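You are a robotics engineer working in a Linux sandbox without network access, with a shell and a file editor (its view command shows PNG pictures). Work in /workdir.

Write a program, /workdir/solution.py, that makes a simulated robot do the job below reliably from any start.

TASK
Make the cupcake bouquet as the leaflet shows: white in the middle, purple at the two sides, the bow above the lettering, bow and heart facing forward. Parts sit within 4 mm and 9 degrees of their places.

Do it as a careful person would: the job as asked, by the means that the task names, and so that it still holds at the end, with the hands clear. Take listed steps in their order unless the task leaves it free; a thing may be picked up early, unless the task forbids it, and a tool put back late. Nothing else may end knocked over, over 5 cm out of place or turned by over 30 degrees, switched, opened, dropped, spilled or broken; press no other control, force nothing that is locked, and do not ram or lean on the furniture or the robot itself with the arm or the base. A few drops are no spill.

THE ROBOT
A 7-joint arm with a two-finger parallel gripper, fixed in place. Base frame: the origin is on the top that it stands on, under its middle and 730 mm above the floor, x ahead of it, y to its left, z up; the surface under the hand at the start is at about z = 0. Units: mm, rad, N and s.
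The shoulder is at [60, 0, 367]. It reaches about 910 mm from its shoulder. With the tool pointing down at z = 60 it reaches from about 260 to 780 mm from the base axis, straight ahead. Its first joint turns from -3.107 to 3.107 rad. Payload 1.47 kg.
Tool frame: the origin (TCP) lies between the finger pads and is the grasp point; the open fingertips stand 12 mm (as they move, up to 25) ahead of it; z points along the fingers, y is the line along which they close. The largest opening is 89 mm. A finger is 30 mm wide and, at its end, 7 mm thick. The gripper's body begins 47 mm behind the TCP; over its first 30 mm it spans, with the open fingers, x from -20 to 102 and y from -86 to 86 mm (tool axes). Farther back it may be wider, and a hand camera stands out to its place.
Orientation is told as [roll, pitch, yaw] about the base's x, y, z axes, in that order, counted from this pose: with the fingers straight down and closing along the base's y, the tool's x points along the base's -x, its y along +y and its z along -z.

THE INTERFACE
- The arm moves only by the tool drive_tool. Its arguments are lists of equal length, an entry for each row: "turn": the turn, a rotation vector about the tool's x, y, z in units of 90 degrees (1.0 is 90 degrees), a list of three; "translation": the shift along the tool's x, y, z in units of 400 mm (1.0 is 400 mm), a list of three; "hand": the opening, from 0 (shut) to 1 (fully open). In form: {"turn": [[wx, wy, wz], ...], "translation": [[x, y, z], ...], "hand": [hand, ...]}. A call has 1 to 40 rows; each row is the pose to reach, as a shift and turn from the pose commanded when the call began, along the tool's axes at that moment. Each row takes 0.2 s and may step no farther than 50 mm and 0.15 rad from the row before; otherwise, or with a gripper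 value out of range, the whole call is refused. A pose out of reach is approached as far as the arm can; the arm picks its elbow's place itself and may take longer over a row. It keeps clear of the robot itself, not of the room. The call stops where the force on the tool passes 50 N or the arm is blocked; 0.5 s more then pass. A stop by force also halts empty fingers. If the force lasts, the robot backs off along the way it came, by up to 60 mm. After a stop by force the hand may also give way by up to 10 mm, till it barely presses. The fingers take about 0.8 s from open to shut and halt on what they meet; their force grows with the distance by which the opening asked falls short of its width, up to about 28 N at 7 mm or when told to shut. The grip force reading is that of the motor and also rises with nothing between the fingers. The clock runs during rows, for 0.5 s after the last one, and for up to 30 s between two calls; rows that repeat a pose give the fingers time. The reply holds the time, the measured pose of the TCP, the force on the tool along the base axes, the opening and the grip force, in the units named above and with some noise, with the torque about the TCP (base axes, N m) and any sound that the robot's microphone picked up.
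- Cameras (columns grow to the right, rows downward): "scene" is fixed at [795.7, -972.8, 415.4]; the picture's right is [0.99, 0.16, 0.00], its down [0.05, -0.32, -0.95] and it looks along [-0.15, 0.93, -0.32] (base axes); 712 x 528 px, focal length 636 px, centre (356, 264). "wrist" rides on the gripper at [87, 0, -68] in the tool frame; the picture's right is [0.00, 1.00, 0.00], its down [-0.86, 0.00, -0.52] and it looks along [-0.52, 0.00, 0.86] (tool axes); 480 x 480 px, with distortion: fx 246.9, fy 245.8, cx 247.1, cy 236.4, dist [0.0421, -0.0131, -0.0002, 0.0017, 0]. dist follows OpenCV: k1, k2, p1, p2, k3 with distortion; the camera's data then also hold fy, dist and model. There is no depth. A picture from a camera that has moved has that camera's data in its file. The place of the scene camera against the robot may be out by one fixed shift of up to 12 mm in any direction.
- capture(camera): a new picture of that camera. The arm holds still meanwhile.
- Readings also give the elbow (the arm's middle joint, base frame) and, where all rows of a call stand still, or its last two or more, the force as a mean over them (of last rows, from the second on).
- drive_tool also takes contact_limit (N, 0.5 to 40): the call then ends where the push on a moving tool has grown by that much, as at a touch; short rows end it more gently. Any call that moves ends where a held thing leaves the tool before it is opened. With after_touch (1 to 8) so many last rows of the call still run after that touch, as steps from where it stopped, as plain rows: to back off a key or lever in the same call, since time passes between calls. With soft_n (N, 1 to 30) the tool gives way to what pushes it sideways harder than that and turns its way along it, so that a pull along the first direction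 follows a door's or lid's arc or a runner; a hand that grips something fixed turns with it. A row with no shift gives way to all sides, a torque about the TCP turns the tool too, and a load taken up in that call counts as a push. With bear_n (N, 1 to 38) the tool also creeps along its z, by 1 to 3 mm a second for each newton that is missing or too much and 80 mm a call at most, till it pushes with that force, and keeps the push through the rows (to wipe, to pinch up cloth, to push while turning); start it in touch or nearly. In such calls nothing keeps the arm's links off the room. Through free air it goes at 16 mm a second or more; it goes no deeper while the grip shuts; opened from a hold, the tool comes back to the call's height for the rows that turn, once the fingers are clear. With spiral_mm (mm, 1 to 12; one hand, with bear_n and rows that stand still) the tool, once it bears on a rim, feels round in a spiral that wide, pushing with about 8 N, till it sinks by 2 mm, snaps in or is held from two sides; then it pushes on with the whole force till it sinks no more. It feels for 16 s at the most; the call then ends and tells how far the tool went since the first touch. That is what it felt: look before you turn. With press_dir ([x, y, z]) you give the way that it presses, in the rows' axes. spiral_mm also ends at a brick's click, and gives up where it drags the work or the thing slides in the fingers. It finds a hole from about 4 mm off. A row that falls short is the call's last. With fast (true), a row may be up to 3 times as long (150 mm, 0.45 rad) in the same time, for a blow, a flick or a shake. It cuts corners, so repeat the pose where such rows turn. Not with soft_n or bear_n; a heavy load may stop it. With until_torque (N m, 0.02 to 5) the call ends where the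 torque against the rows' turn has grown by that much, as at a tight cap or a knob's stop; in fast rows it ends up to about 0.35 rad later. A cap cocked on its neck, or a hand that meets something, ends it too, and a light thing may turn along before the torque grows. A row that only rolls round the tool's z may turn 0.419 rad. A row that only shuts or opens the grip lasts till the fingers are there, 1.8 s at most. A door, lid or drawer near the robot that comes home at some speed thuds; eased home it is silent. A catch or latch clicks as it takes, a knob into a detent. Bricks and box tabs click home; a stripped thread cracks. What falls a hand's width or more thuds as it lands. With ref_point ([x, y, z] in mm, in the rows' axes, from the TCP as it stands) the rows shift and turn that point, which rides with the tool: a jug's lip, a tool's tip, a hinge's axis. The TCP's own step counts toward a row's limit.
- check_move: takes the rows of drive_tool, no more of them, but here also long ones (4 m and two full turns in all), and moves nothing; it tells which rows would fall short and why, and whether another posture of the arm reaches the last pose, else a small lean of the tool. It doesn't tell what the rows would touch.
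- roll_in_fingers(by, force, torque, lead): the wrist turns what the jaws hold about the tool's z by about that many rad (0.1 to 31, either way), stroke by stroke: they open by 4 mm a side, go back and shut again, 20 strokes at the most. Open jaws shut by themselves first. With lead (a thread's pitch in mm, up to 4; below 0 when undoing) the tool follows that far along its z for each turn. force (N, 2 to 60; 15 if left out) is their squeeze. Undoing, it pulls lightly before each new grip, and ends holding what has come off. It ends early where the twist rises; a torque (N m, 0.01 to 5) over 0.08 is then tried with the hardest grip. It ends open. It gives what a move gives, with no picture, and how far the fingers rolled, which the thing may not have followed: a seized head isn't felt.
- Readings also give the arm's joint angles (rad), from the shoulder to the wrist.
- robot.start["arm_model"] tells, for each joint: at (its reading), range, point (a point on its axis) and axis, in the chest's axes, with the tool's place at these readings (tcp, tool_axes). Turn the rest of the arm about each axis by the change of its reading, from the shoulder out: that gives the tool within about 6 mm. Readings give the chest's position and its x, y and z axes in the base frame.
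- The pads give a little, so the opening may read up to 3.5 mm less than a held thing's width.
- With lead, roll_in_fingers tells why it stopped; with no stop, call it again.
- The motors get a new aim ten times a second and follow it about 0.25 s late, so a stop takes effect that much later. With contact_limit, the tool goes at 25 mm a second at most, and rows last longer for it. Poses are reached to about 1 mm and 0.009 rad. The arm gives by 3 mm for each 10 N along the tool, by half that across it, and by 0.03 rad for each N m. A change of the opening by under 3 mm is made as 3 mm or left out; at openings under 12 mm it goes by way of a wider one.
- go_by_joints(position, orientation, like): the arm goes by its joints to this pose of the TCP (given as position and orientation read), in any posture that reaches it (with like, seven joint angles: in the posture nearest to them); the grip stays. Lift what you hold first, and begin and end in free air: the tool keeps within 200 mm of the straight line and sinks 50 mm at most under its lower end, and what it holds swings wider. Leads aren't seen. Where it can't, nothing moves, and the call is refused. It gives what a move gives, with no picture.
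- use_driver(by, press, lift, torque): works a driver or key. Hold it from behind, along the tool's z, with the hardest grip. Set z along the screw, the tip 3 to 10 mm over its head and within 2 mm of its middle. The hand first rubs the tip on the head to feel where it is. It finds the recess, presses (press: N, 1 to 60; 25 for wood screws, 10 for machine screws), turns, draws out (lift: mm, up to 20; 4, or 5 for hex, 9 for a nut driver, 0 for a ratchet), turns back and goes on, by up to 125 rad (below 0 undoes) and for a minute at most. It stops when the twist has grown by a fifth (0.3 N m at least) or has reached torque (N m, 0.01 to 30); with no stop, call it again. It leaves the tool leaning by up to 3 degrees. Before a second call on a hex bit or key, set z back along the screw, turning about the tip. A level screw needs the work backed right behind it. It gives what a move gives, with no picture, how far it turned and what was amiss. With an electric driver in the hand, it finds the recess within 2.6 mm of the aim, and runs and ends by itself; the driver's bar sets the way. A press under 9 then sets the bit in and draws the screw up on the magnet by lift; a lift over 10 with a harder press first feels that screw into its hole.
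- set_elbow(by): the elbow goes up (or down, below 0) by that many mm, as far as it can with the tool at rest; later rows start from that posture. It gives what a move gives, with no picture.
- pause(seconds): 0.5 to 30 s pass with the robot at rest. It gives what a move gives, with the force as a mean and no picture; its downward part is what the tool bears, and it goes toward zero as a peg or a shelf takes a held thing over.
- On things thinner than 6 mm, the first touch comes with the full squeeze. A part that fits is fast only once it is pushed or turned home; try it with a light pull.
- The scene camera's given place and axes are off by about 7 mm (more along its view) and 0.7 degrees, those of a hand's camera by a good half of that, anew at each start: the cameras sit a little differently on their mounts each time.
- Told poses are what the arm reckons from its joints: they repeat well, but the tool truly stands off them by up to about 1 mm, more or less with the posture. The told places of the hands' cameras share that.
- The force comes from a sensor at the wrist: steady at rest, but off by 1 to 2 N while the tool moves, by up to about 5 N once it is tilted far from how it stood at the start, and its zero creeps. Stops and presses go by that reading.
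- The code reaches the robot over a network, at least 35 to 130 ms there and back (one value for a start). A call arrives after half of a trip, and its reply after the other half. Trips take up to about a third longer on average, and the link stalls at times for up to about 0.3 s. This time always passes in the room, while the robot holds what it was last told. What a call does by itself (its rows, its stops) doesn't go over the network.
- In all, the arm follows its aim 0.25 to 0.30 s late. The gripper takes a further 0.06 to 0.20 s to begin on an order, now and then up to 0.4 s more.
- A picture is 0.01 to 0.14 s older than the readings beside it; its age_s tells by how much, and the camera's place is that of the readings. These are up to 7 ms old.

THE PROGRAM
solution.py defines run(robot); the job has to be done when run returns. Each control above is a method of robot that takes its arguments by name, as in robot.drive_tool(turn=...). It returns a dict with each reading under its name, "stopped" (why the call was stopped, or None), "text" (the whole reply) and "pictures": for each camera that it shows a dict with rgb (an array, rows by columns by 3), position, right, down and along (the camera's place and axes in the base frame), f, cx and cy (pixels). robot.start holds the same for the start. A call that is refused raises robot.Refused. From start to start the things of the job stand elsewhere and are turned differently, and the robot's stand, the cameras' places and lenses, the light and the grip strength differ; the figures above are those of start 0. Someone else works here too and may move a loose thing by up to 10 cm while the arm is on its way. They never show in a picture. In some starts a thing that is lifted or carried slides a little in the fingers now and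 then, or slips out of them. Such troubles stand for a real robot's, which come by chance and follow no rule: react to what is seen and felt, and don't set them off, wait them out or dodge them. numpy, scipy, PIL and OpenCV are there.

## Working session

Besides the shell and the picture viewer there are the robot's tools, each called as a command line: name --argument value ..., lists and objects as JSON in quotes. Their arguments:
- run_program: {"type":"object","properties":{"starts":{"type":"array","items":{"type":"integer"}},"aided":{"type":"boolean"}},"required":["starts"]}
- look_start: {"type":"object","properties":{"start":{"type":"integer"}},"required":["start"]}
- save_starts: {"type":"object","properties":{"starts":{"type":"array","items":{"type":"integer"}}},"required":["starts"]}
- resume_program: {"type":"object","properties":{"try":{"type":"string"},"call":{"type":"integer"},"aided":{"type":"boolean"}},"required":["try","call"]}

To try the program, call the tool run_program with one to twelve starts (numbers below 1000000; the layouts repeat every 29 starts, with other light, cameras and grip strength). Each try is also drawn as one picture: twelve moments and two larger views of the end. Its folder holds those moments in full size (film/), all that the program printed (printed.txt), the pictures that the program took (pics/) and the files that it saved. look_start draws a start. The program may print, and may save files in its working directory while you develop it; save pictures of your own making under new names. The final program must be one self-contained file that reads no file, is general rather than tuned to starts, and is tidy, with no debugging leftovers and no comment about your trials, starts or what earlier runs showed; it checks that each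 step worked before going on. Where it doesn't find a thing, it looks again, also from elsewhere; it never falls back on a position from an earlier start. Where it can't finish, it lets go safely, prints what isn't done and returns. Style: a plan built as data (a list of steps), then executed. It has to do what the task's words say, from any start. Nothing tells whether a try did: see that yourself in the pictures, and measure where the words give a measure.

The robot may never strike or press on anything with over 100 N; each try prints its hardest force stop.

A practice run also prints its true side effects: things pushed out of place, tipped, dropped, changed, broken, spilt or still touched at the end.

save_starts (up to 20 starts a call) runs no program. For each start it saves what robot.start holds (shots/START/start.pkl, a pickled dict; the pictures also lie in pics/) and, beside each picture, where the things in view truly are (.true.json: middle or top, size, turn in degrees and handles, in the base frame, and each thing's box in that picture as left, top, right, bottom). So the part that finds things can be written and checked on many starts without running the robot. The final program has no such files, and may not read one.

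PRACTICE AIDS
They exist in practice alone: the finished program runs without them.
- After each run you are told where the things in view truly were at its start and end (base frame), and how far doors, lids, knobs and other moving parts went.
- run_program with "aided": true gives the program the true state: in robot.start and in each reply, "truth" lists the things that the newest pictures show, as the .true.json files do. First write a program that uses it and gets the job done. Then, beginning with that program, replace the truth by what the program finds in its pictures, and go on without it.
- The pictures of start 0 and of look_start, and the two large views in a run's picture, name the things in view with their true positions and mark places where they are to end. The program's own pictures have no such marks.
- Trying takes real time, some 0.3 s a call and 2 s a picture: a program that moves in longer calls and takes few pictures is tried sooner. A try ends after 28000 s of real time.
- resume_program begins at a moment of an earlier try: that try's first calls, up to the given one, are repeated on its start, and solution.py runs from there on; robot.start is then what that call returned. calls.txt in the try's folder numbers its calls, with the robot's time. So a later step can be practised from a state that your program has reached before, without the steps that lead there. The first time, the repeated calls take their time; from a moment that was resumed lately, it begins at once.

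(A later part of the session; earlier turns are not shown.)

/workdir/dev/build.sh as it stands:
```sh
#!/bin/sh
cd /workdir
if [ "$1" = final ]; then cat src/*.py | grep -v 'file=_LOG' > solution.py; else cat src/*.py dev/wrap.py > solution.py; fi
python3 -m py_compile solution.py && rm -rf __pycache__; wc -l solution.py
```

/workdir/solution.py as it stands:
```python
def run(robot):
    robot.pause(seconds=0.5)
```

```bash
cd /workdir && cat src/10_geometry.py src/20_kinematics.py src/40_vision.py
```

```text
"""Builds the cupcake bouquet: seven stem cups, seven cupcakes, then the heart and the bow.

Everything is found with the wrist camera, by fitting shape models to the edges in its pictures.
Grips and paths are chosen with a model of the arm and of what stands on the table.
Lengths are in mm, angles in rad, forces in N.
"""
import contextlib
import copy
import functools
import heapq
import itertools
import math
from collections import Counter, namedtuple

import cv2
import numpy as np
from scipy.optimize import minimize
from scipy.spatial.transform import Rotation


# ---------------------------------------------------------------- poses (4 x 4 matrices)

X, Y, Z = np.eye(3)
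DEG = math.pi / 180


def unit(v):
    v = np.asarray(v, float)
    return v / (np.linalg.norm(v, axis=-1, keepdims=True) + 1e-12)


def wrap(angle):
    return (angle + math.pi) % (2 * math.pi) - math.pi


def around(count):
    return np.arange(count) * 2 * math.pi / count


def about(axis, angle):
    """Rotation matrices about coordinate axis 0, 1 or 2."""
    angle = np.asarray(angle, float)
    i, j = (axis + 1) % 3, (axis + 2) % 3
    m = np.zeros(angle.shape + (3, 3))
    m[..., axis, axis] = 1
    m[..., i, i] = m[..., j, j] = np.cos(angle)
    m[..., j, i] = np.sin(angle)
    m[..., i, j] = -m[..., j, i]
    return m


def pose(place=(0, 0, 0), axes=np.eye(3)):
    place = np.asarray(place, float)
    t = np.zeros(np.broadcast_shapes(place.shape[:-1], axes.shape[:-2]) + (4, 4))
    t[..., :3, :3], t[..., :3, 3], t[..., 3, 3] = axes, place, 1
    return t


def turn(axis, angle):
    return pose(axes=about(axis, angle))


def twist(vector):
    """The pose given by a shift and a rotation vector."""
    return pose(vector[:3], Rotation.from_rotvec(vector[3:6]).as_matrix())


def untwist(t):
    return np.r_[t[:3, 3], Rotation.from_matrix(t[:3, :3]).as_rotvec()]


def axes_along(z, x_hint):
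    z = unit(z)
    x = unit(x_hint - z * (x_hint @ z))
    return np.c_[x, np.cross(z, x), z]


def apply(t, points):
    return np.asarray(points, float) @ t[:3, :3].T + t[:3, 3]


def angle_between(a, b):
    return math.acos(np.clip(unit(a) @ unit(b), -1, 1))


def apart(a, b):
    """Distance and angle between two poses."""
    step = untwist(inv(a) @ b)
    return norm(step[:3]), norm(step[3:])


inv, norm = np.linalg.inv, np.linalg.norm


# ---------------------------------------------------------------- the arm's shape

SHOULDER = np.array([60.0, 0, 367])
UPPER_ARM = np.array([52.5, 0, 293])
FOREARM = np.array([-77.5, 0, 342.5])
WRIST_TO_TCP = np.array([-76.0, 0, 246.8])
FLANGE_AXES = np.diag([-1.0, -1, 1])
DOWN_AXES = np.diag([-1.0, 1, -1])
JOINT_MIN = np.array([-3.054, -2.024, -3.054, 0.4, -3.054, -1.658, -3.054])  # 0.4: elbow straight
JOINT_MAX = np.array([3.054, 2.059, 3.054, 3.159, 3.054, 3.106, 3.054])
FULL_OPENING = 89.0


def forward(q):
    """Tool pose, elbow and wrist for joint angles (..., 7)."""
    q = np.moveaxis(np.asarray(q, float), -1, 0)
    upper = about(2, q[0]) @ about(1, q[1]) @ about(2, q[2])
    fore = upper @ about(1, q[3])
    hand = fore @ about(2, q[4]) @ about(1, q[5])
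    elbow = SHOULDER + upper @ UPPER_ARM
    wrist = elbow + fore @ FOREARM
    return pose(wrist + hand @ WRIST_TO_TCP, hand @ about(2, q[6]) @ FLANGE_AXES), elbow, wrist


def joint_solutions(tools, samples):
    """Postures for tool poses (n, 4, 4), sampled over the last joint, and the pose each is for."""
    index = np.repeat(np.arange(len(tools)), samples)
    q7 = np.tile(np.linspace(-2.95, 2.95, samples), len(tools))
    hand = tools[index, :3, :3] @ FLANGE_AXES @ about(2, -q7)
    reach = np.einsum('nji,nj->ni', hand, tools[index, :3, 3] - SHOULDER) - WRIST_TO_TCP
    a, b = norm(UPPER_ARM), norm(FOREARM)
    with np.errstate(invalid='ignore', divide='ignore'):
        bend = np.arccos(((reach ** 2).sum(1) - a * a - b * b) / (2 * a * b))
        q4 = angle_between(UPPER_ARM, FOREARM) + bend
        span = about(1, -q4) @ UPPER_ARM + FOREARM
        roll = np.arcsin(-reach[:, 1] / span[:, 0])
    ok = np.isfinite(roll)
    index, q7, hand, reach, q4, span, roll = (v[ok] for v in (index, q7, hand, reach, q4, span, roll))
    found = []
    for q5 in (roll, wrap(math.pi - roll)):
        q6 = wrap(np.arctan2(span[:, 0] * np.cos(q5), span[:, 2]) - np.arctan2(reach[:, 0], reach[:, 2]))
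        m = hand @ about(1, -q6) @ about(2, -q5) @ about(1, -q4)
        for s in (1, -1):
            found.append(np.c_[np.arctan2(s * m[:, 1, 2], s * m[:, 0, 2]),
                               s * np.arccos(np.clip(m[:, 2, 2], -1, 1)),
                               np.arctan2(s * m[:, 2, 1], -s * m[:, 2, 0]), q4, q5, q6, q7])
    q, index = np.vstack(found), np.tile(index, 4)
    ok = (joint_room(q) > 0.08).all(1)
    return q[ok], index[ok]


def joint_room(q):
    return np.minimum(q - JOINT_MIN, JOINT_MAX - q)


def awkwardness(q):
    """Low with the elbow up, the wrist bent forward and every joint far from its ends."""
    cramped = (np.maximum(0, 1 - joint_room(q) / 0.45) ** 2).sum(-1)
    straight = np.exp(-(np.maximum(q[..., 5] + 0.17, 0) / 0.3) ** 2)
    return 1.5 * q[..., 2] ** 2 + 0.25 * q[..., 4] ** 2 + 0.03 * q[..., 6] ** 2 + 4 * cramped + 3 * straight


def postures(tools, near=None, samples=90):
    """The best posture for each tool pose, if asked close to a given one; NaN where there is none."""
    tools = np.asarray(tools)
    q, index = joint_solutions(tools, samples)
    cost = awkwardness(q)
    if near is not None:
        cost = 0.1 * cost + ((q - np.broadcast_to(near, (len(tools), 7))[index]) ** 2).sum(1)
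    order = np.lexsort((cost, index))
    solved, first = np.unique(index[order], return_index=True)
    best = np.full((len(tools), 7), np.nan)
    best[solved] = q[order[first]]
    return best


def fingertip(opening):
    """How far ahead of the TCP the fingertips stand: they swing on links 55 mm long."""
    return math.sqrt(55 ** 2 - (opening / 2 - 9) ** 2) - 30


def hand_balls(opening):
    """Balls (x, y, z, radius) that fill the fingers, the gripper and its camera, in tool axes."""
    half, tip = opening / 2, fingertip(opening)
    finger = [(x, half + 3.5, tip - back, 3.8) for x in (-11.5, -4, 4, 11.5) for back in (3.5, 10)]
    finger += [(x, half + 6.5, tip - back, 7.5) for x in (-8, 8) for back in (19, 31)]
    finger += [(x, half + 11, tip - 46, 11) for x in (-5, 5)]
    finger += [(0, half + 21, tip - 64, 12), (0, half + 32, tip - 85, 11)]
    side = finger + [(0, 31, -68, 24), (0, 40, -58, 14), (0, 22, -100, 31), (0, 15, -135, 37)]
    middle = [(0, 0, -68, 24), (-38, 0, -100, 22), (-38, 0, -120, 22), (93, 0, -78, 23),
              (68, 0, -104, 10), (50, 0, -122, 10), (0, 0, -175, 41), (0, 0, -215, 43), (0, 0, -255, 45)]
    return np.array(side + [(x, -y, z, r) for x, y, z, r in side] + middle, float)


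def robot_balls(q, hand):
    """Centres (n, k, 3) and radii (k) of the balls that fill the hand and the arm in postures q."""
    tool, elbow, wrist = forward(q)
    centres = hand[:, :3] @ tool[:, :3, :3].transpose(0, 2, 1) + tool[:, None, :3, 3]
    share = np.linspace(0, 1, 7)[:, None]
    forearm = elbow[:, None] * (1 - share) + wrist[:, None] * share
    return np.concatenate([centres, forearm], 1), np.r_[hand[:, 3], 62, 62, 58, 55, 52, 52, 55]


# ---------------------------------------------------------------- pictures

COLOURS = {  # hue and its spread in degrees, then the saturations from which it counts at all and in full
    'green': (138, 30, 0.12, 0.3), 'olive': (90, 22, 0.18, 0.3), 'leaf': (120, 45, 0.14, 0.26),
    'pink': (335, 20, 0.12, 0.3), 'red': (357, 13, 0.4, 0.58), 'purple': (272, 27, 0.12, 0.28),
    'wood': (35, 15, 0.28, 0.45), 'golden': (44, 24, 0.25, 0.62)}


def ramp(x, zero, one):
    return np.clip((x - zero) / (one - zero), 0, 1)


def likeness(rgb, colour):
    """How well white-balanced pixels match a named colour, from 0 to 1."""
    pixels = np.ascontiguousarray(rgb, np.float32).reshape(1, -1, 3)
    hue, saturation, value = cv2.cvtColor(pixels, cv2.COLOR_RGB2HSV)[0].T.reshape((3,) + rgb.shape[:-1])
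    if colour == 'white':
        return ramp(saturation, 0.33, 0.21) * ramp(value, 55, 85)
    if colour == 'black':
        return ramp(saturation, 0.4, 0.28) * ramp(value, 130, 60)
    centre, spread, low, high = COLOURS[colour]
    off = np.abs((hue - centre + 180) % 360 - 180)
    match = ramp(off, spread + 5, spread - 5) * ramp(saturation, low, high) * ramp(saturation * value, 5, 10)
    if colour == 'green':  # against the light, the leaves on a cup look almost black
        return np.maximum(match, 0.8 * ramp(value, 70, 55) * ramp(off, 90, 60) * ramp(saturation, 0.03, 0.08))
    return match


def camera_pose(picture):
    axes = np.c_[picture['right'], picture['down'], picture['along']]
    return pose(picture['position'], Rotation.from_matrix(axes).as_matrix())


class Lens:
    """What holds for all pictures of the wrist camera: its mount, its colour cast and its errors."""

    def __init__(self, picture, mount):
        self.mount = mount
        self.focal = np.array([picture['f'], picture['fy']])
        self.centre = np.array([picture['cx'], picture['cy']])
        self.distortion = picture['dist']
        self.error = np.r_[np.zeros(6), -0.003, -0.5, -0.5]  # shift, turn, focal length, centre
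        self.doubt = np.diag([3, 3, 4, 0.007, 0.007, 0.007, 0.003, 0.7, 0.7])
        pixels = cv2.blur(picture['rgb'].astype(np.float32), (5, 5))[:280].reshape(-1, 3) + 1
        tints = (pixels / pixels.mean(1, keepdims=True))[(pixels.max(1) < 250) & (pixels.min(1) > 0.7 * pixels.max(1))]
        shared = [(np.abs(tints[::20] - tint).max(1) < 0.02).sum() for tint in tints[::500]]
        self.cast = np.median(tints[np.abs(tints - tints[::500][np.argmax(shared)]).max(1) < 0.04], 0)  # the grey table

    def project(self, camera, points, error=None):
        """Pixels of points, far off the picture for those that are out of sight."""
        error = self.error if error is None else error
        axes = camera[:3, :3] @ cv2.Rodrigues(error[3:6])[0]
        local = (points - apply(camera, error[:3])) @ axes
        depth = np.maximum(local[..., 2], np.hypot(local[..., 0], local[..., 1]) / 8 + 1e-6)
        x, y = local[..., 0] / depth, local[..., 1] / depth
        k1, k2, p1, p2, k3 = self.distortion
        r = np.minimum(x * x + y * y, 2.2)
        gain = 1 + r * (k1 + r * (k2 + r * k3))
        bent = np.stack([x * gain + 2 * p1 * x * y + p2 * (r + 2 * x * x),
                         y * gain + 2 * p2 * x * y + p1 * (r + 2 * y * y)], -1)
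        return bent * self.focal * (1 + error[6]) + self.centre + error[7:9]


def gripper_shapes(opening):
    """Convex pieces, in tool axes, of what the wrist camera sees of the gripper."""
    half, tip = opening / 2, fingertip(opening)
    end = block((-15, 15), (half, half + 8), [tip])
    root = block((-15, 15), (half, half + 12), [tip - 40])
    joint = block((-16, 16), (half, half + 24), (tip - 38, tip - 62))
    knuckle = block((-16, 16), (half + 20, half + 46), (tip - 72, tip - 95))
    side = [np.r_[end, root], np.r_[joint, knuckle], np.r_[joint, block((-16, 16), (8, 30), [-50])]]
    return side + [points * (1, -1, 1) for points in side] + [block((-24, 26), (-75, 75), (-46, -68))]


def sample(image, pixels, smooth=True):
    grid = pixels.astype(np.float32).reshape(len(pixels), -1, 2)
    found = cv2.remap(image, grid, None, cv2.INTER_LINEAR if smooth else cv2.INTER_NEAREST)
    return found.reshape(pixels.shape[:-1] + image.shape[2:])


class View:
    """One picture of the wrist camera; given the opening, the gripper is masked out."""

    def __init__(self, picture, lens, opening=None):
        self.lens, self.camera = lens, camera_pose(picture)
        self.eye = self.camera[:3, 3]
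        self.tool = self.camera @ inv(lens.mount)
        self.rgb = cv2.GaussianBlur(picture['rgb'].astype(np.float32), (0, 0), 0.6) / lens.cast
        free = np.ones(self.rgb.shape[:2], np.uint8)
        for points in gripper_shapes(opening) if opening is not None else ():
            self.paint(free, apply(self.tool, points), 0)
        self.free = cv2.erode(free, np.ones((3, 3)), borderValue=0)

    def project(self, points, error=None):
        return self.lens.project(self.camera, points, error)

    def paint(self, canvas, points, value):
        """Paints as much of a convex piece as lies before the camera."""
        depth = (points - self.eye) @ self.camera[:3, 2] - 5
        front, back = depth > 0, depth <= 0
        share = depth[front, None] / (depth[front, None] - depth[back])
        cuts = points[front, None] + (points[back] - points[front, None]) * share[..., None]
        if front.any():
            pixels = self.project(np.r_[points[front], cuts.reshape(-1, 3)])
            cv2.fillConvexPoly(canvas, cv2.convexHull(np.round(pixels * 16).astype(np.int32)), value, shift=4)

    def shows(self, point):
        return bool(sample(self.free, self.project(point[None]), smooth=False)[0])

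    def without(self, things):
        """The same view with these things masked out."""
        view = copy.copy(self)
        view.free = self.free.copy()
        for thing in things:
            for part in thing.kind.parts:
                self.paint(view.free, apply(thing.pose, part.points), 0)
        view.free = cv2.erode(view.free, np.ones((5, 5)))
        return view

    def layers(self, thing, others):
        """Which part each pixel shows: 0 if unknown, 1 for the background, 2 + i for part i of the thing."""
        sight = thing.middle - self.eye
        stack = []
        for other in [thing] + others:
            line = other.middle - self.eye
            if angle_between(sight, line) > 1.3 * (thing.kind.radius / norm(sight) + other.kind.radius / norm(line)):
                continue
            rank, top = 0, Z if other.tilt < 50 * DEG else -other.axis * np.sign(other.axis @ line)
            for i, part in enumerate(other.kind.parts):
                centre = apply(other.pose, part.centre)
                if part.facing is None:
                    rank = other.middle[2] + (centre - other.middle) @ top - 0.3 * norm(centre - self.eye) + part.layer
                elif unit(self.eye - centre) @ other.pose[:3, :3] @ part.facing < 0.1 + 2.5 / part.radius:
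                    continue
                stack.append((rank, 2 + i if other is thing else 0, apply(other.pose, part.points)))
        canvas, begun = np.ones_like(self.free), False
        for _, label, points in sorted(stack, key=lambda entry: entry[0]):
            begun = begun or label > 0
            if begun:
                self.paint(canvas, points, label)
        return canvas * self.free


# ---------------------------------------------------------------- fitting shapes to pictures

Edges = namedtuple('Edges', 'view points normals pixels found')


def outline(view, thing, part):
    """Points along a part's outline, in the thing's frame, with their outward directions in the picture."""
    pixels = view.project(apply(thing.pose, part.points))
    ring = cv2.convexHull(pixels.astype(np.float32), returnPoints=False)[:, 0]
    after = np.roll(ring, -1)
    sides = pixels[after] - pixels[ring]
    ends = np.r_[0, np.cumsum(norm(sides, axis=1) + 1e-9)]
    count = int(np.clip(ends[-1] / 3, 14, 70))
    side, share = np.divmod(np.interp((np.arange(count) + 0.5) / count * ends[-1], ends, np.arange(len(ends))), 1)
    side, share = side.astype(int), share[:, None]
    points = part.points[ring[side]] * (1 - share) + part.points[after[side]] * share
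    return points, unit(sides[side, ::-1] * (1, -1))


def edge_strength(profiles, colour):
    """How much each place on colour profiles, running outward in half pixels, looks like a part's edge."""
    slope = profiles[:, 5:-3] - profiles[:, 3:-5]
    if colour == 'hollow':
        return np.maximum(slope[..., 1], 0) * likeness(profiles[:, 6:-2], 'green') * 2
    match, contrast = likeness(profiles, colour), norm(slope, axis=2)
    if colour in COLOURS:
        tint = np.cos(COLOURS[colour][0] * DEG - around(3))
        contrast = np.maximum(0.3 * contrast - slope @ tint, 0.2 * contrast)
    return contrast * np.maximum(match[:, :-8] - match[:, 8:] * (0.85 if colour == 'white' else 1), 0)


def find_edges(view, thing, others, reach):
    """Seeks the visible outline of a thing up to `reach` mm from where its pose puts it."""
    canvas = view.layers(thing, others)
    colours = np.array(['unknown', 'background'] + [str(part.colour) for part in thing.kind.parts])
    span = max(2.0, reach * view.lens.focal[0] / norm(thing.middle - view.eye))
    steps = np.arange(-round(2 * span) - 4, round(2 * span) + 5) / 2
    rows = [(np.zeros((0, 3)), np.zeros((0, 2)), np.zeros((0, 2)), np.zeros(0, bool))]
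    for i, part in enumerate(thing.kind.parts):
        if not part.traced:
            continue
        points, normals = outline(view, thing, part)
        pixels = view.project(apply(thing.pose, points))
        inside, outside = (sample(canvas, pixels + normals * s, smooth=False) for s in (-1.0, 2.5))
        own = (inside == 2 + i) | ((inside == 3 + i) & (colours[inside] == 'hollow'))
        seen = own & (outside > 0) & (colours[outside] != part.colour) & (colours[outside] != 'hollow')
        if part.colour == 'hollow':
            seen &= outside > 1  # a rim thinner than this is not resolved
        if not seen.any():
            continue
        points, normals, pixels = points[seen], normals[seen], pixels[seen]
        strength = edge_strength(sample(view.rgb, pixels[:, None] + normals[:, None] * steps[:, None]), part.colour)
        before, peak, after = strength[:, :-2], strength[:, 1:-1], strength[:, 2:]
        worth = np.sqrt(peak) * (peak >= before) * (peak >= after) * (peak > 1.5) / (1 + (steps[5:-5] / span) ** 2)
        best = np.arange(len(points)), worth.argmax(1)
        offset = steps[5:-5][best[1]] + (after - before)[best] / np.maximum(4 * (2 * peak - before - after)[best], 1e-3)
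        found = worth[best] > 0
        rows.append((points, normals, pixels + normals * (offset * found)[:, None], found))
    return Edges(view, *(np.concatenate(column) for column in zip(*rows)))


def misses(edges, at, error=None):
    """How many pixels the edges that were found lie off the outline of a thing at the given pose."""
    return np.concatenate([((e.view.project(apply(at, e.points), error) - e.pixels) * e.normals).sum(1)[e.found]
                           for e in edges] + [np.zeros(0)])


def fit(thing, views, others, spread, reach, frame=None, calibrate=False):
    """The thing, moved so that its outlines lie on the edges in the views.

    `spread` tells how far it may be off, as a shift and a turn in its own axes or those of `frame`.
    With `calibrate`, the errors of the lens are estimated along with it.
    """
    if not views:
        return thing
    lens = views[0].lens
    pivot = pose(thing.kind.middle, np.eye(3) if frame is None else (inv(thing.pose) @ frame)[:3, :3])
    state, error = np.zeros(15 if calibrate else 6), lens.error
    certainty = np.eye(len(state))

    def placed(x):
        return thing.pose @ pivot @ twist(x[:6] * spread) @ inv(pivot)

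    def residuals(x):
        return misses(edges, placed(x), error + lens.doubt @ x[6:] if calibrate else None)

    for _ in range(14):
        edges = [find_edges(view, Thing(thing.kind, placed(state)), others, reach) for view in views]
        miss = residuals(state)
        if len(miss) < 8:
            break
        slopes = np.stack([(residuals(state + 0.01 * step) - miss) * 100 for step in np.eye(len(state))], 1)
        change, left = np.zeros(len(state)), miss
        for _ in range(5):
            noise = max(0.4, 0.15 * reach, 1.5 * np.median(np.abs(left)))
            weighted = slopes.T / (4 * (noise ** 2 + left ** 2))
            certainty = weighted @ slopes + np.eye(len(state))
            change = -np.linalg.solve(certainty, weighted @ miss + state)
            left = miss + slopes @ change
        state = state + change
        if calibrate:
            lens.error = error + lens.doubt @ state[6:]
        moved = np.abs(left - miss).mean()
        if moved < 0.05 and reach < 2:
            break
        reach *= 0.85 if moved > 1 else 0.5
    if calibrate:
        lens.doubt = lens.doubt @ np.linalg.cholesky(inv(certainty)[6:, 6:])
    return Thing(thing.kind, placed(state))


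def coverage(thing, views, others):
    """From 0 to 1, how well a thing's visible surface shows each of its colours, and that surface in mm2."""
    matched, area = Counter(), Counter()
    for view in views:
        pixel = (norm(thing.middle - view.eye) / view.lens.focal[0]) ** 2
        canvas = view.layers(thing, others)
        inner = np.flatnonzero(cv2.erode(canvas, np.ones((3, 3))) > 1)
        labels, pixels = canvas.ravel()[inner], view.rgb.reshape(-1, 3)[inner]
        for label in np.unique(labels):
            colour = thing.kind.parts[label - 2].colour
            if colour:
                colour = colour.replace('hollow', 'green')
                match = likeness(pixels[labels == label], colour)
                matched[colour] += match.sum() * pixel
                area[colour] += len(match) * pixel
    if not area:
        return 0, 0
    if thing.kind.name in (PINK.name, PURPLE.name):
        matched['golden'] = max(matched['golden'], area['golden'] / 4)  # foil may mirror the grey table instead
    shares = [(matched[colour] + 1) / (area[colour] + 5) for colour in area]
    return np.exp(np.average(np.log(shares), weights=np.sqrt(list(area.values())))), sum(area.values())


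def support(thing, views, others):
    """The share of a thing's visible outline that lies on edges in the views."""
    hits = sought = 0
    for view in views:
        edges = find_edges(view, thing, others, 2)
        tolerance = 0.8 * max(1, view.lens.focal[0] / norm(thing.middle - view.eye))
        hits += np.exp(-0.5 * (misses([edges], thing.pose) / tolerance) ** 2).sum()
        sought += len(edges.found)
    return hits / (sought + 3)


def evidence(thing, views, others):
    """From 0 to 1, how well the views bear out that the thing is there."""
    return support(thing, views, others) * coverage(thing, views, others)[0]


def lens_from_fingers(pictures, mount):
    """A lens corrected so that the fully open fingers show where they really are."""
    trials = []
    for picture in pictures:
        lens = Lens(pictures[0], mount)
        view = View(picture, lens)
        fingers = fit(Thing(FINGERS, view.tool), [view], [], (0.2, 0.2, 0.3, 0.003, 0.003, 0.003), 12, calibrate=True)
        trials.append((support(fingers, [view], []), lens))
    return max(trials, key=lambda trial: trial[0])[1]
```

```bash
cd /workdir && cat src/50_search.py; dev/build.sh
```

```text
# ---------------------------------------------------------------- finding things on the table

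CELL = 5.0
GRID = np.stack(np.meshgrid(np.arange(-500, 1060, CELL), np.arange(-1060, 860, CELL)), -1)

DRAWINGS = [(-132, 187, 1), (5, 192, 0.7), (138, 190, 0.6), (-134, 48, 0.35), (3, 57, 1), (138, 72, 1)]  # x, y, darkness
Pattern = namedtuple('Pattern', 'colour size places')
FOIL_CASE = Pattern('golden', 60, [(0, 0, 12)])
PATTERNS = {  # the patches of colour by which each kind shows up from above
    POT: [Pattern('leaf', 150, [(0, 0, 85)])],
    LEAFLET: [Pattern('leaf', 70, [apply(SHEET, (x, y, 0)) for x, y, darkness in DRAWINGS if darkness > 0.65])],
    RACK: [Pattern('wood', 110, [(x, y, 8) for x in (-135, -45, 45, 135) for y in (-35, 35)])],
    HEART: [Pattern('red', 35, [(0, 0, z)]) for z in (128, 10)],
    BOW: [Pattern('pink', 35, [(0, 0, z)]) for z in (88, 10)],
    PINK: [Pattern('pink', 50, [(0, 0, 36)]), FOIL_CASE],
    PURPLE: [Pattern('purple', 50, [(0, 0, 36)]), FOIL_CASE],
    WHITE: [FOIL_CASE, Pattern('white', 50, [(0, 0, 42)])],
    CUP: [Pattern('leaf', 50, [(0, 0, 28)])]}

RESTS = {  # the ways a part may stand or lie, the usual ones first: tilt in degrees, height of its middle
    CUP: [(0, 33), (45, 27), (90, 27), (135, 25), (180, 9)],
    HEART: [(0, 128), (90, 8)],
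    BOW: [(0, 86), (90, 8)],
    **{kind: [(0, 30), (76, 24), (108, 24), (180, 20), (150, 21)] for kind in CUPCAKES}}
FLOORS = {CUP: (0, 10), HEART: (8, 8), BOW: (8, 8), **{kind: (0, 4) for kind in CUPCAKES}}  # on table, tray or rack

LOOSE = np.array([8, 8, 8, 0.25, 0.25, 0.25])
UPRIGHT = np.array([3, 3, 2, 0.004, 0.004, 0.05])
FLAT = np.array([15, 15, 0.5, 0.002, 0.002, 0.2])
SURE, LIKELY, FAINT = 0.6, 0.35, 0.24  # scores of evidence


def consensus(views, colour, height):
    """For each cell of the grid, the share of the views that show the colour at this height."""
    coarse = cv2.resize(GRID, None, fx=0.25, fy=0.25, interpolation=cv2.INTER_AREA)
    points = np.dstack([coarse, np.full(coarse.shape[:2], height)])
    total, count = np.zeros((2,) + GRID.shape[:2], np.float32)
    for view in views:
        pixels = cv2.resize(view.project(points), GRID.shape[1::-1])
        seen = sample(view.free, pixels, smooth=False) > 0
        if seen.any():
            total[seen] += likeness(sample(view.rgb, pixels)[seen], colour)
            count += seen
    return total / np.maximum(count, 2)


def candidates(kind, views, known, count, floor=0):
    """Poses where the views hint at a thing of this kind, on the table or on a higher floor; the strongest first."""
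    for colour, size, places in PATTERNS[kind]:
        under = POT if floor else None if colour == 'golden' else RACK
        rest = [view.without([thing for thing in known if thing.kind is not under]) for view in views]
        disc = cv2.getStructuringElement(cv2.MORPH_ELLIPSE, (2 * round(size / CELL) + 1,) * 2)
        patches = {}
        for z in {round(place[2], -1) for place in places}:
            smooth = cv2.GaussianBlur(consensus(rest, colour, floor + z), (0, 0), size / CELL / 4)
            patches[z] = cv2.morphologyEx(smooth, cv2.MORPH_TOPHAT, disc)
        best, yaws = np.zeros((2,) + GRID.shape[:2], np.float32)
        for yaw in around(72 if len(places) > 1 else 1):
            shifts = -np.round(np.array(places) @ about(2, yaw).T / CELL).astype(int)
            score = np.mean([np.roll(patches[round(p[2], -1)], s[:2], (1, 0)) for p, s in zip(places, shifts)], 0)
            yaws[score > best] = yaw
            best = np.maximum(best, score)
        peaks = (best == cv2.dilate(best, np.ones((7, 7)))) & (best > 0.02) & (norm(GRID - SHOULDER[:2], axis=2) < 1000)
        for i in np.argsort(-best[peaks])[:count]:
            yield pose(np.r_[GRID[peaks][i], 0], about(2, yaws[peaks][i]))


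def best_fit(starts, views, others, spread, reach, frame=None):
    fits = [fit(start, views, others, spread, reach, frame) for start in starts]
    return max(((thing, evidence(thing, views, others)) for thing in fits), key=lambda pair: pair[1])


def lowest(thing):
    return min(apply(thing.pose, part.points)[:, 2].min() for part in thing.kind.parts)


def resting(kind, middle, yaw, tilt):
    return Thing(kind, pose(middle, about(2, yaw) @ about(0, tilt * DEG)) @ pose(-kind.middle))


def fallen(kind, place, views):
    """Guesses at a pick that lies or leans near a place: its head shows by its colour, its stick as a bright line."""
    def shown(images, blur, points):
        return sum(np.sqrt(sample(cv2.GaussianBlur(image * view.free, (0, 0), blur), view.project(points)))
                   for image, view in zip(images, views))

    colours = [likeness(view.rgb, kind.parts[1].colour) for view in views]
    lines = [cv2.morphologyEx(view.rgb.min(2), cv2.MORPH_TOPHAT, np.ones((13, 13))) for view in views]
    spots = place + block(range(-40, 41, 4), range(-40, 41, 4), range(0, 130, 4))
    head = spots[shown(colours, 8, spots).argmax()]
    axes = (about(2, around(120))[:, None] @ about(0, np.arange(20, 130, 3) * DEG) @ Z).reshape(-1, 3)
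    sticks = head - axes[:, None] * np.linspace(28, kind.middle[2], 12)[:, None]
    flat = pose(head, axes_along(axes[shown(lines, 1.5, sticks).sum(1).argmax()], Z))
    return [Thing(kind, flat @ turn(2, roll) @ pose(-kind.middle)) for roll in around(12)[:6]]


def settle(kind, place, views, others, floor=0):
    """The way a part stands or lies near a place that suits the views best, with its score."""
    best = None, 0
    for tilt, height in RESTS[kind]:
        middle = np.r_[place[:2], floor + height]
        seeing = sorted((view for view in views if view.shows(middle)), key=lambda view: norm(view.eye - middle))[:4]
        if not seeing:
            continue
        if kind in PICKS:
            starts = fallen(kind, middle, seeing) if tilt else [resting(kind, middle, yaw, 0) for yaw in around(16)[:8]]
        elif tilt % 180:
            starts = [resting(kind, middle, yaw, tilt) for yaw in around(8)]
        else:
            starts = [resting(kind, middle + shift, 0, tilt) for shift in [0, *lathe((10, 0), sides=6)]]
        colours = np.array([coverage(start, seeing, others)[0] for start in starts])
        for i in np.argsort(-colours)[:4]:
            if colours[i] > 0.25 and best[1] < SURE + (0.15 if tilt else 0):
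                thing = fit(starts[i], seeing, others, LOOSE, 10)
                odd = np.interp(thing.tilt / DEG, (10, 30, 80, 130), (0, 0.03, 0.03, 0.15))
                score = evidence(thing, seeing, others) - odd
                if -6 < lowest(thing) - floor < 30 and score > best[1]:
                    best = thing, score
        if best[1] > SURE:
            break
    return best


def orient_pot(pot, views, others):
    """Fits a pot of unknown yaw. Its round sockets repeat every 60 degrees, so all six turns are compared."""
    places = pot.pose, fit(pot, views, others, FLAT, 30).pose
    starts = [Thing(pot.kind, at @ turn(2, yaw)) for at in places for yaw in around(24)[:4]]
    pot, _ = best_fit(starts, views, others, FLAT, 12)
    turned = [Thing(pot.kind, pot.pose @ turn(2, yaw)) for yaw in around(6)]
    return best_fit([max(turned, key=lambda thing: evidence(thing, views, others))], views, others, FLAT, 4)


def leaflet_misfit(at, views):
    """How the darkness over the sheet differs from that of its drawings: from 0 for a match to 1 for none."""
    x, y = np.meshgrid(np.arange(-200, 201, 8.0), np.arange(8, 260, 8.0))
    drawn = sum(darkness * (np.hypot((x - cx) / 45, (y - cy) / 40) < 1) for cx, cy, darkness in DRAWINGS)
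    points = apply(at @ SHEET, np.dstack([x, y, 0 * x]))
    agreement, weight = 0, 0.3
    for view in views:
        pixels = view.project(points)
        seen = sample(view.free, pixels, smooth=False) > 0
        if seen.mean() > 0.3 and unit(view.eye - points.mean((0, 1))) @ (at @ SHEET)[:3, 2] > 0.2:
            share = seen.mean() - 0.3
            agreement += share * np.corrcoef(drawn[seen], -sample(view.rgb, pixels).min(2)[seen] + 1e-3 * x[seen])[0, 1]
            weight += share
    return 1 - agreement / weight


def find_leaflet(views, known):
    def placed(at, x):
        return at @ pose((x[0], x[1], 0), about(2, x[2] / 200))

    best = None, 0.65
    for at in candidates(LEAFLET, views, known, 6):
        result = minimize(lambda x: leaflet_misfit(placed(at, x), views), np.zeros(3), method='Nelder-Mead',
                          options=dict(initial_simplex=np.r_[np.eye(3) * 25, np.zeros((1, 3))] - 6, xatol=1, fatol=0.01))
        if result.fun < best[1]:
            best = Thing(LEAFLET, placed(at, result.x)), result.fun
    return best[0]


def find_fixture(kind, views, known, shape=None):
    """The pot or the rack, or None."""
    best = None, FAINT if kind is POT else LIKELY
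    for at in candidates(kind, views, known, 3):
        start = Thing(shape or kind, at)
        seeing = [view for view in views if view.shows(start.middle)]
        if seeing:
            found = orient_pot(start, seeing, known) if kind is POT else best_fit([start], seeing, known, FLAT, 40)
            best = max(best, found, key=lambda pair: pair[1])
        if best[1] > SURE:
            break
    return best[0]


def find_parts(kind, count, views, known):
    """Up to `count` loose parts of a kind."""
    sure, likely = [], []
    for at in candidates(kind, views, known, count + 5) if count else ():
        if len(sure) < count and all(norm((at[:3, 3] - thing.middle)[:2]) > 25 for thing in sure):
            thing, score = settle(kind, at[:3, 3], views, known + sure)
            if score > LIKELY and all(norm(thing.middle - other.middle) > 25 for other in sure):
                sure.append(thing) if score > SURE else likely.append((score, thing))
    for _, thing in sorted(likely, key=lambda pair: -pair[0]):
        if len(sure) < count and all(norm(thing.middle - other.middle) > 25 for other in sure):
            sure.append(thing)
    return sure
1936 solution.py
```

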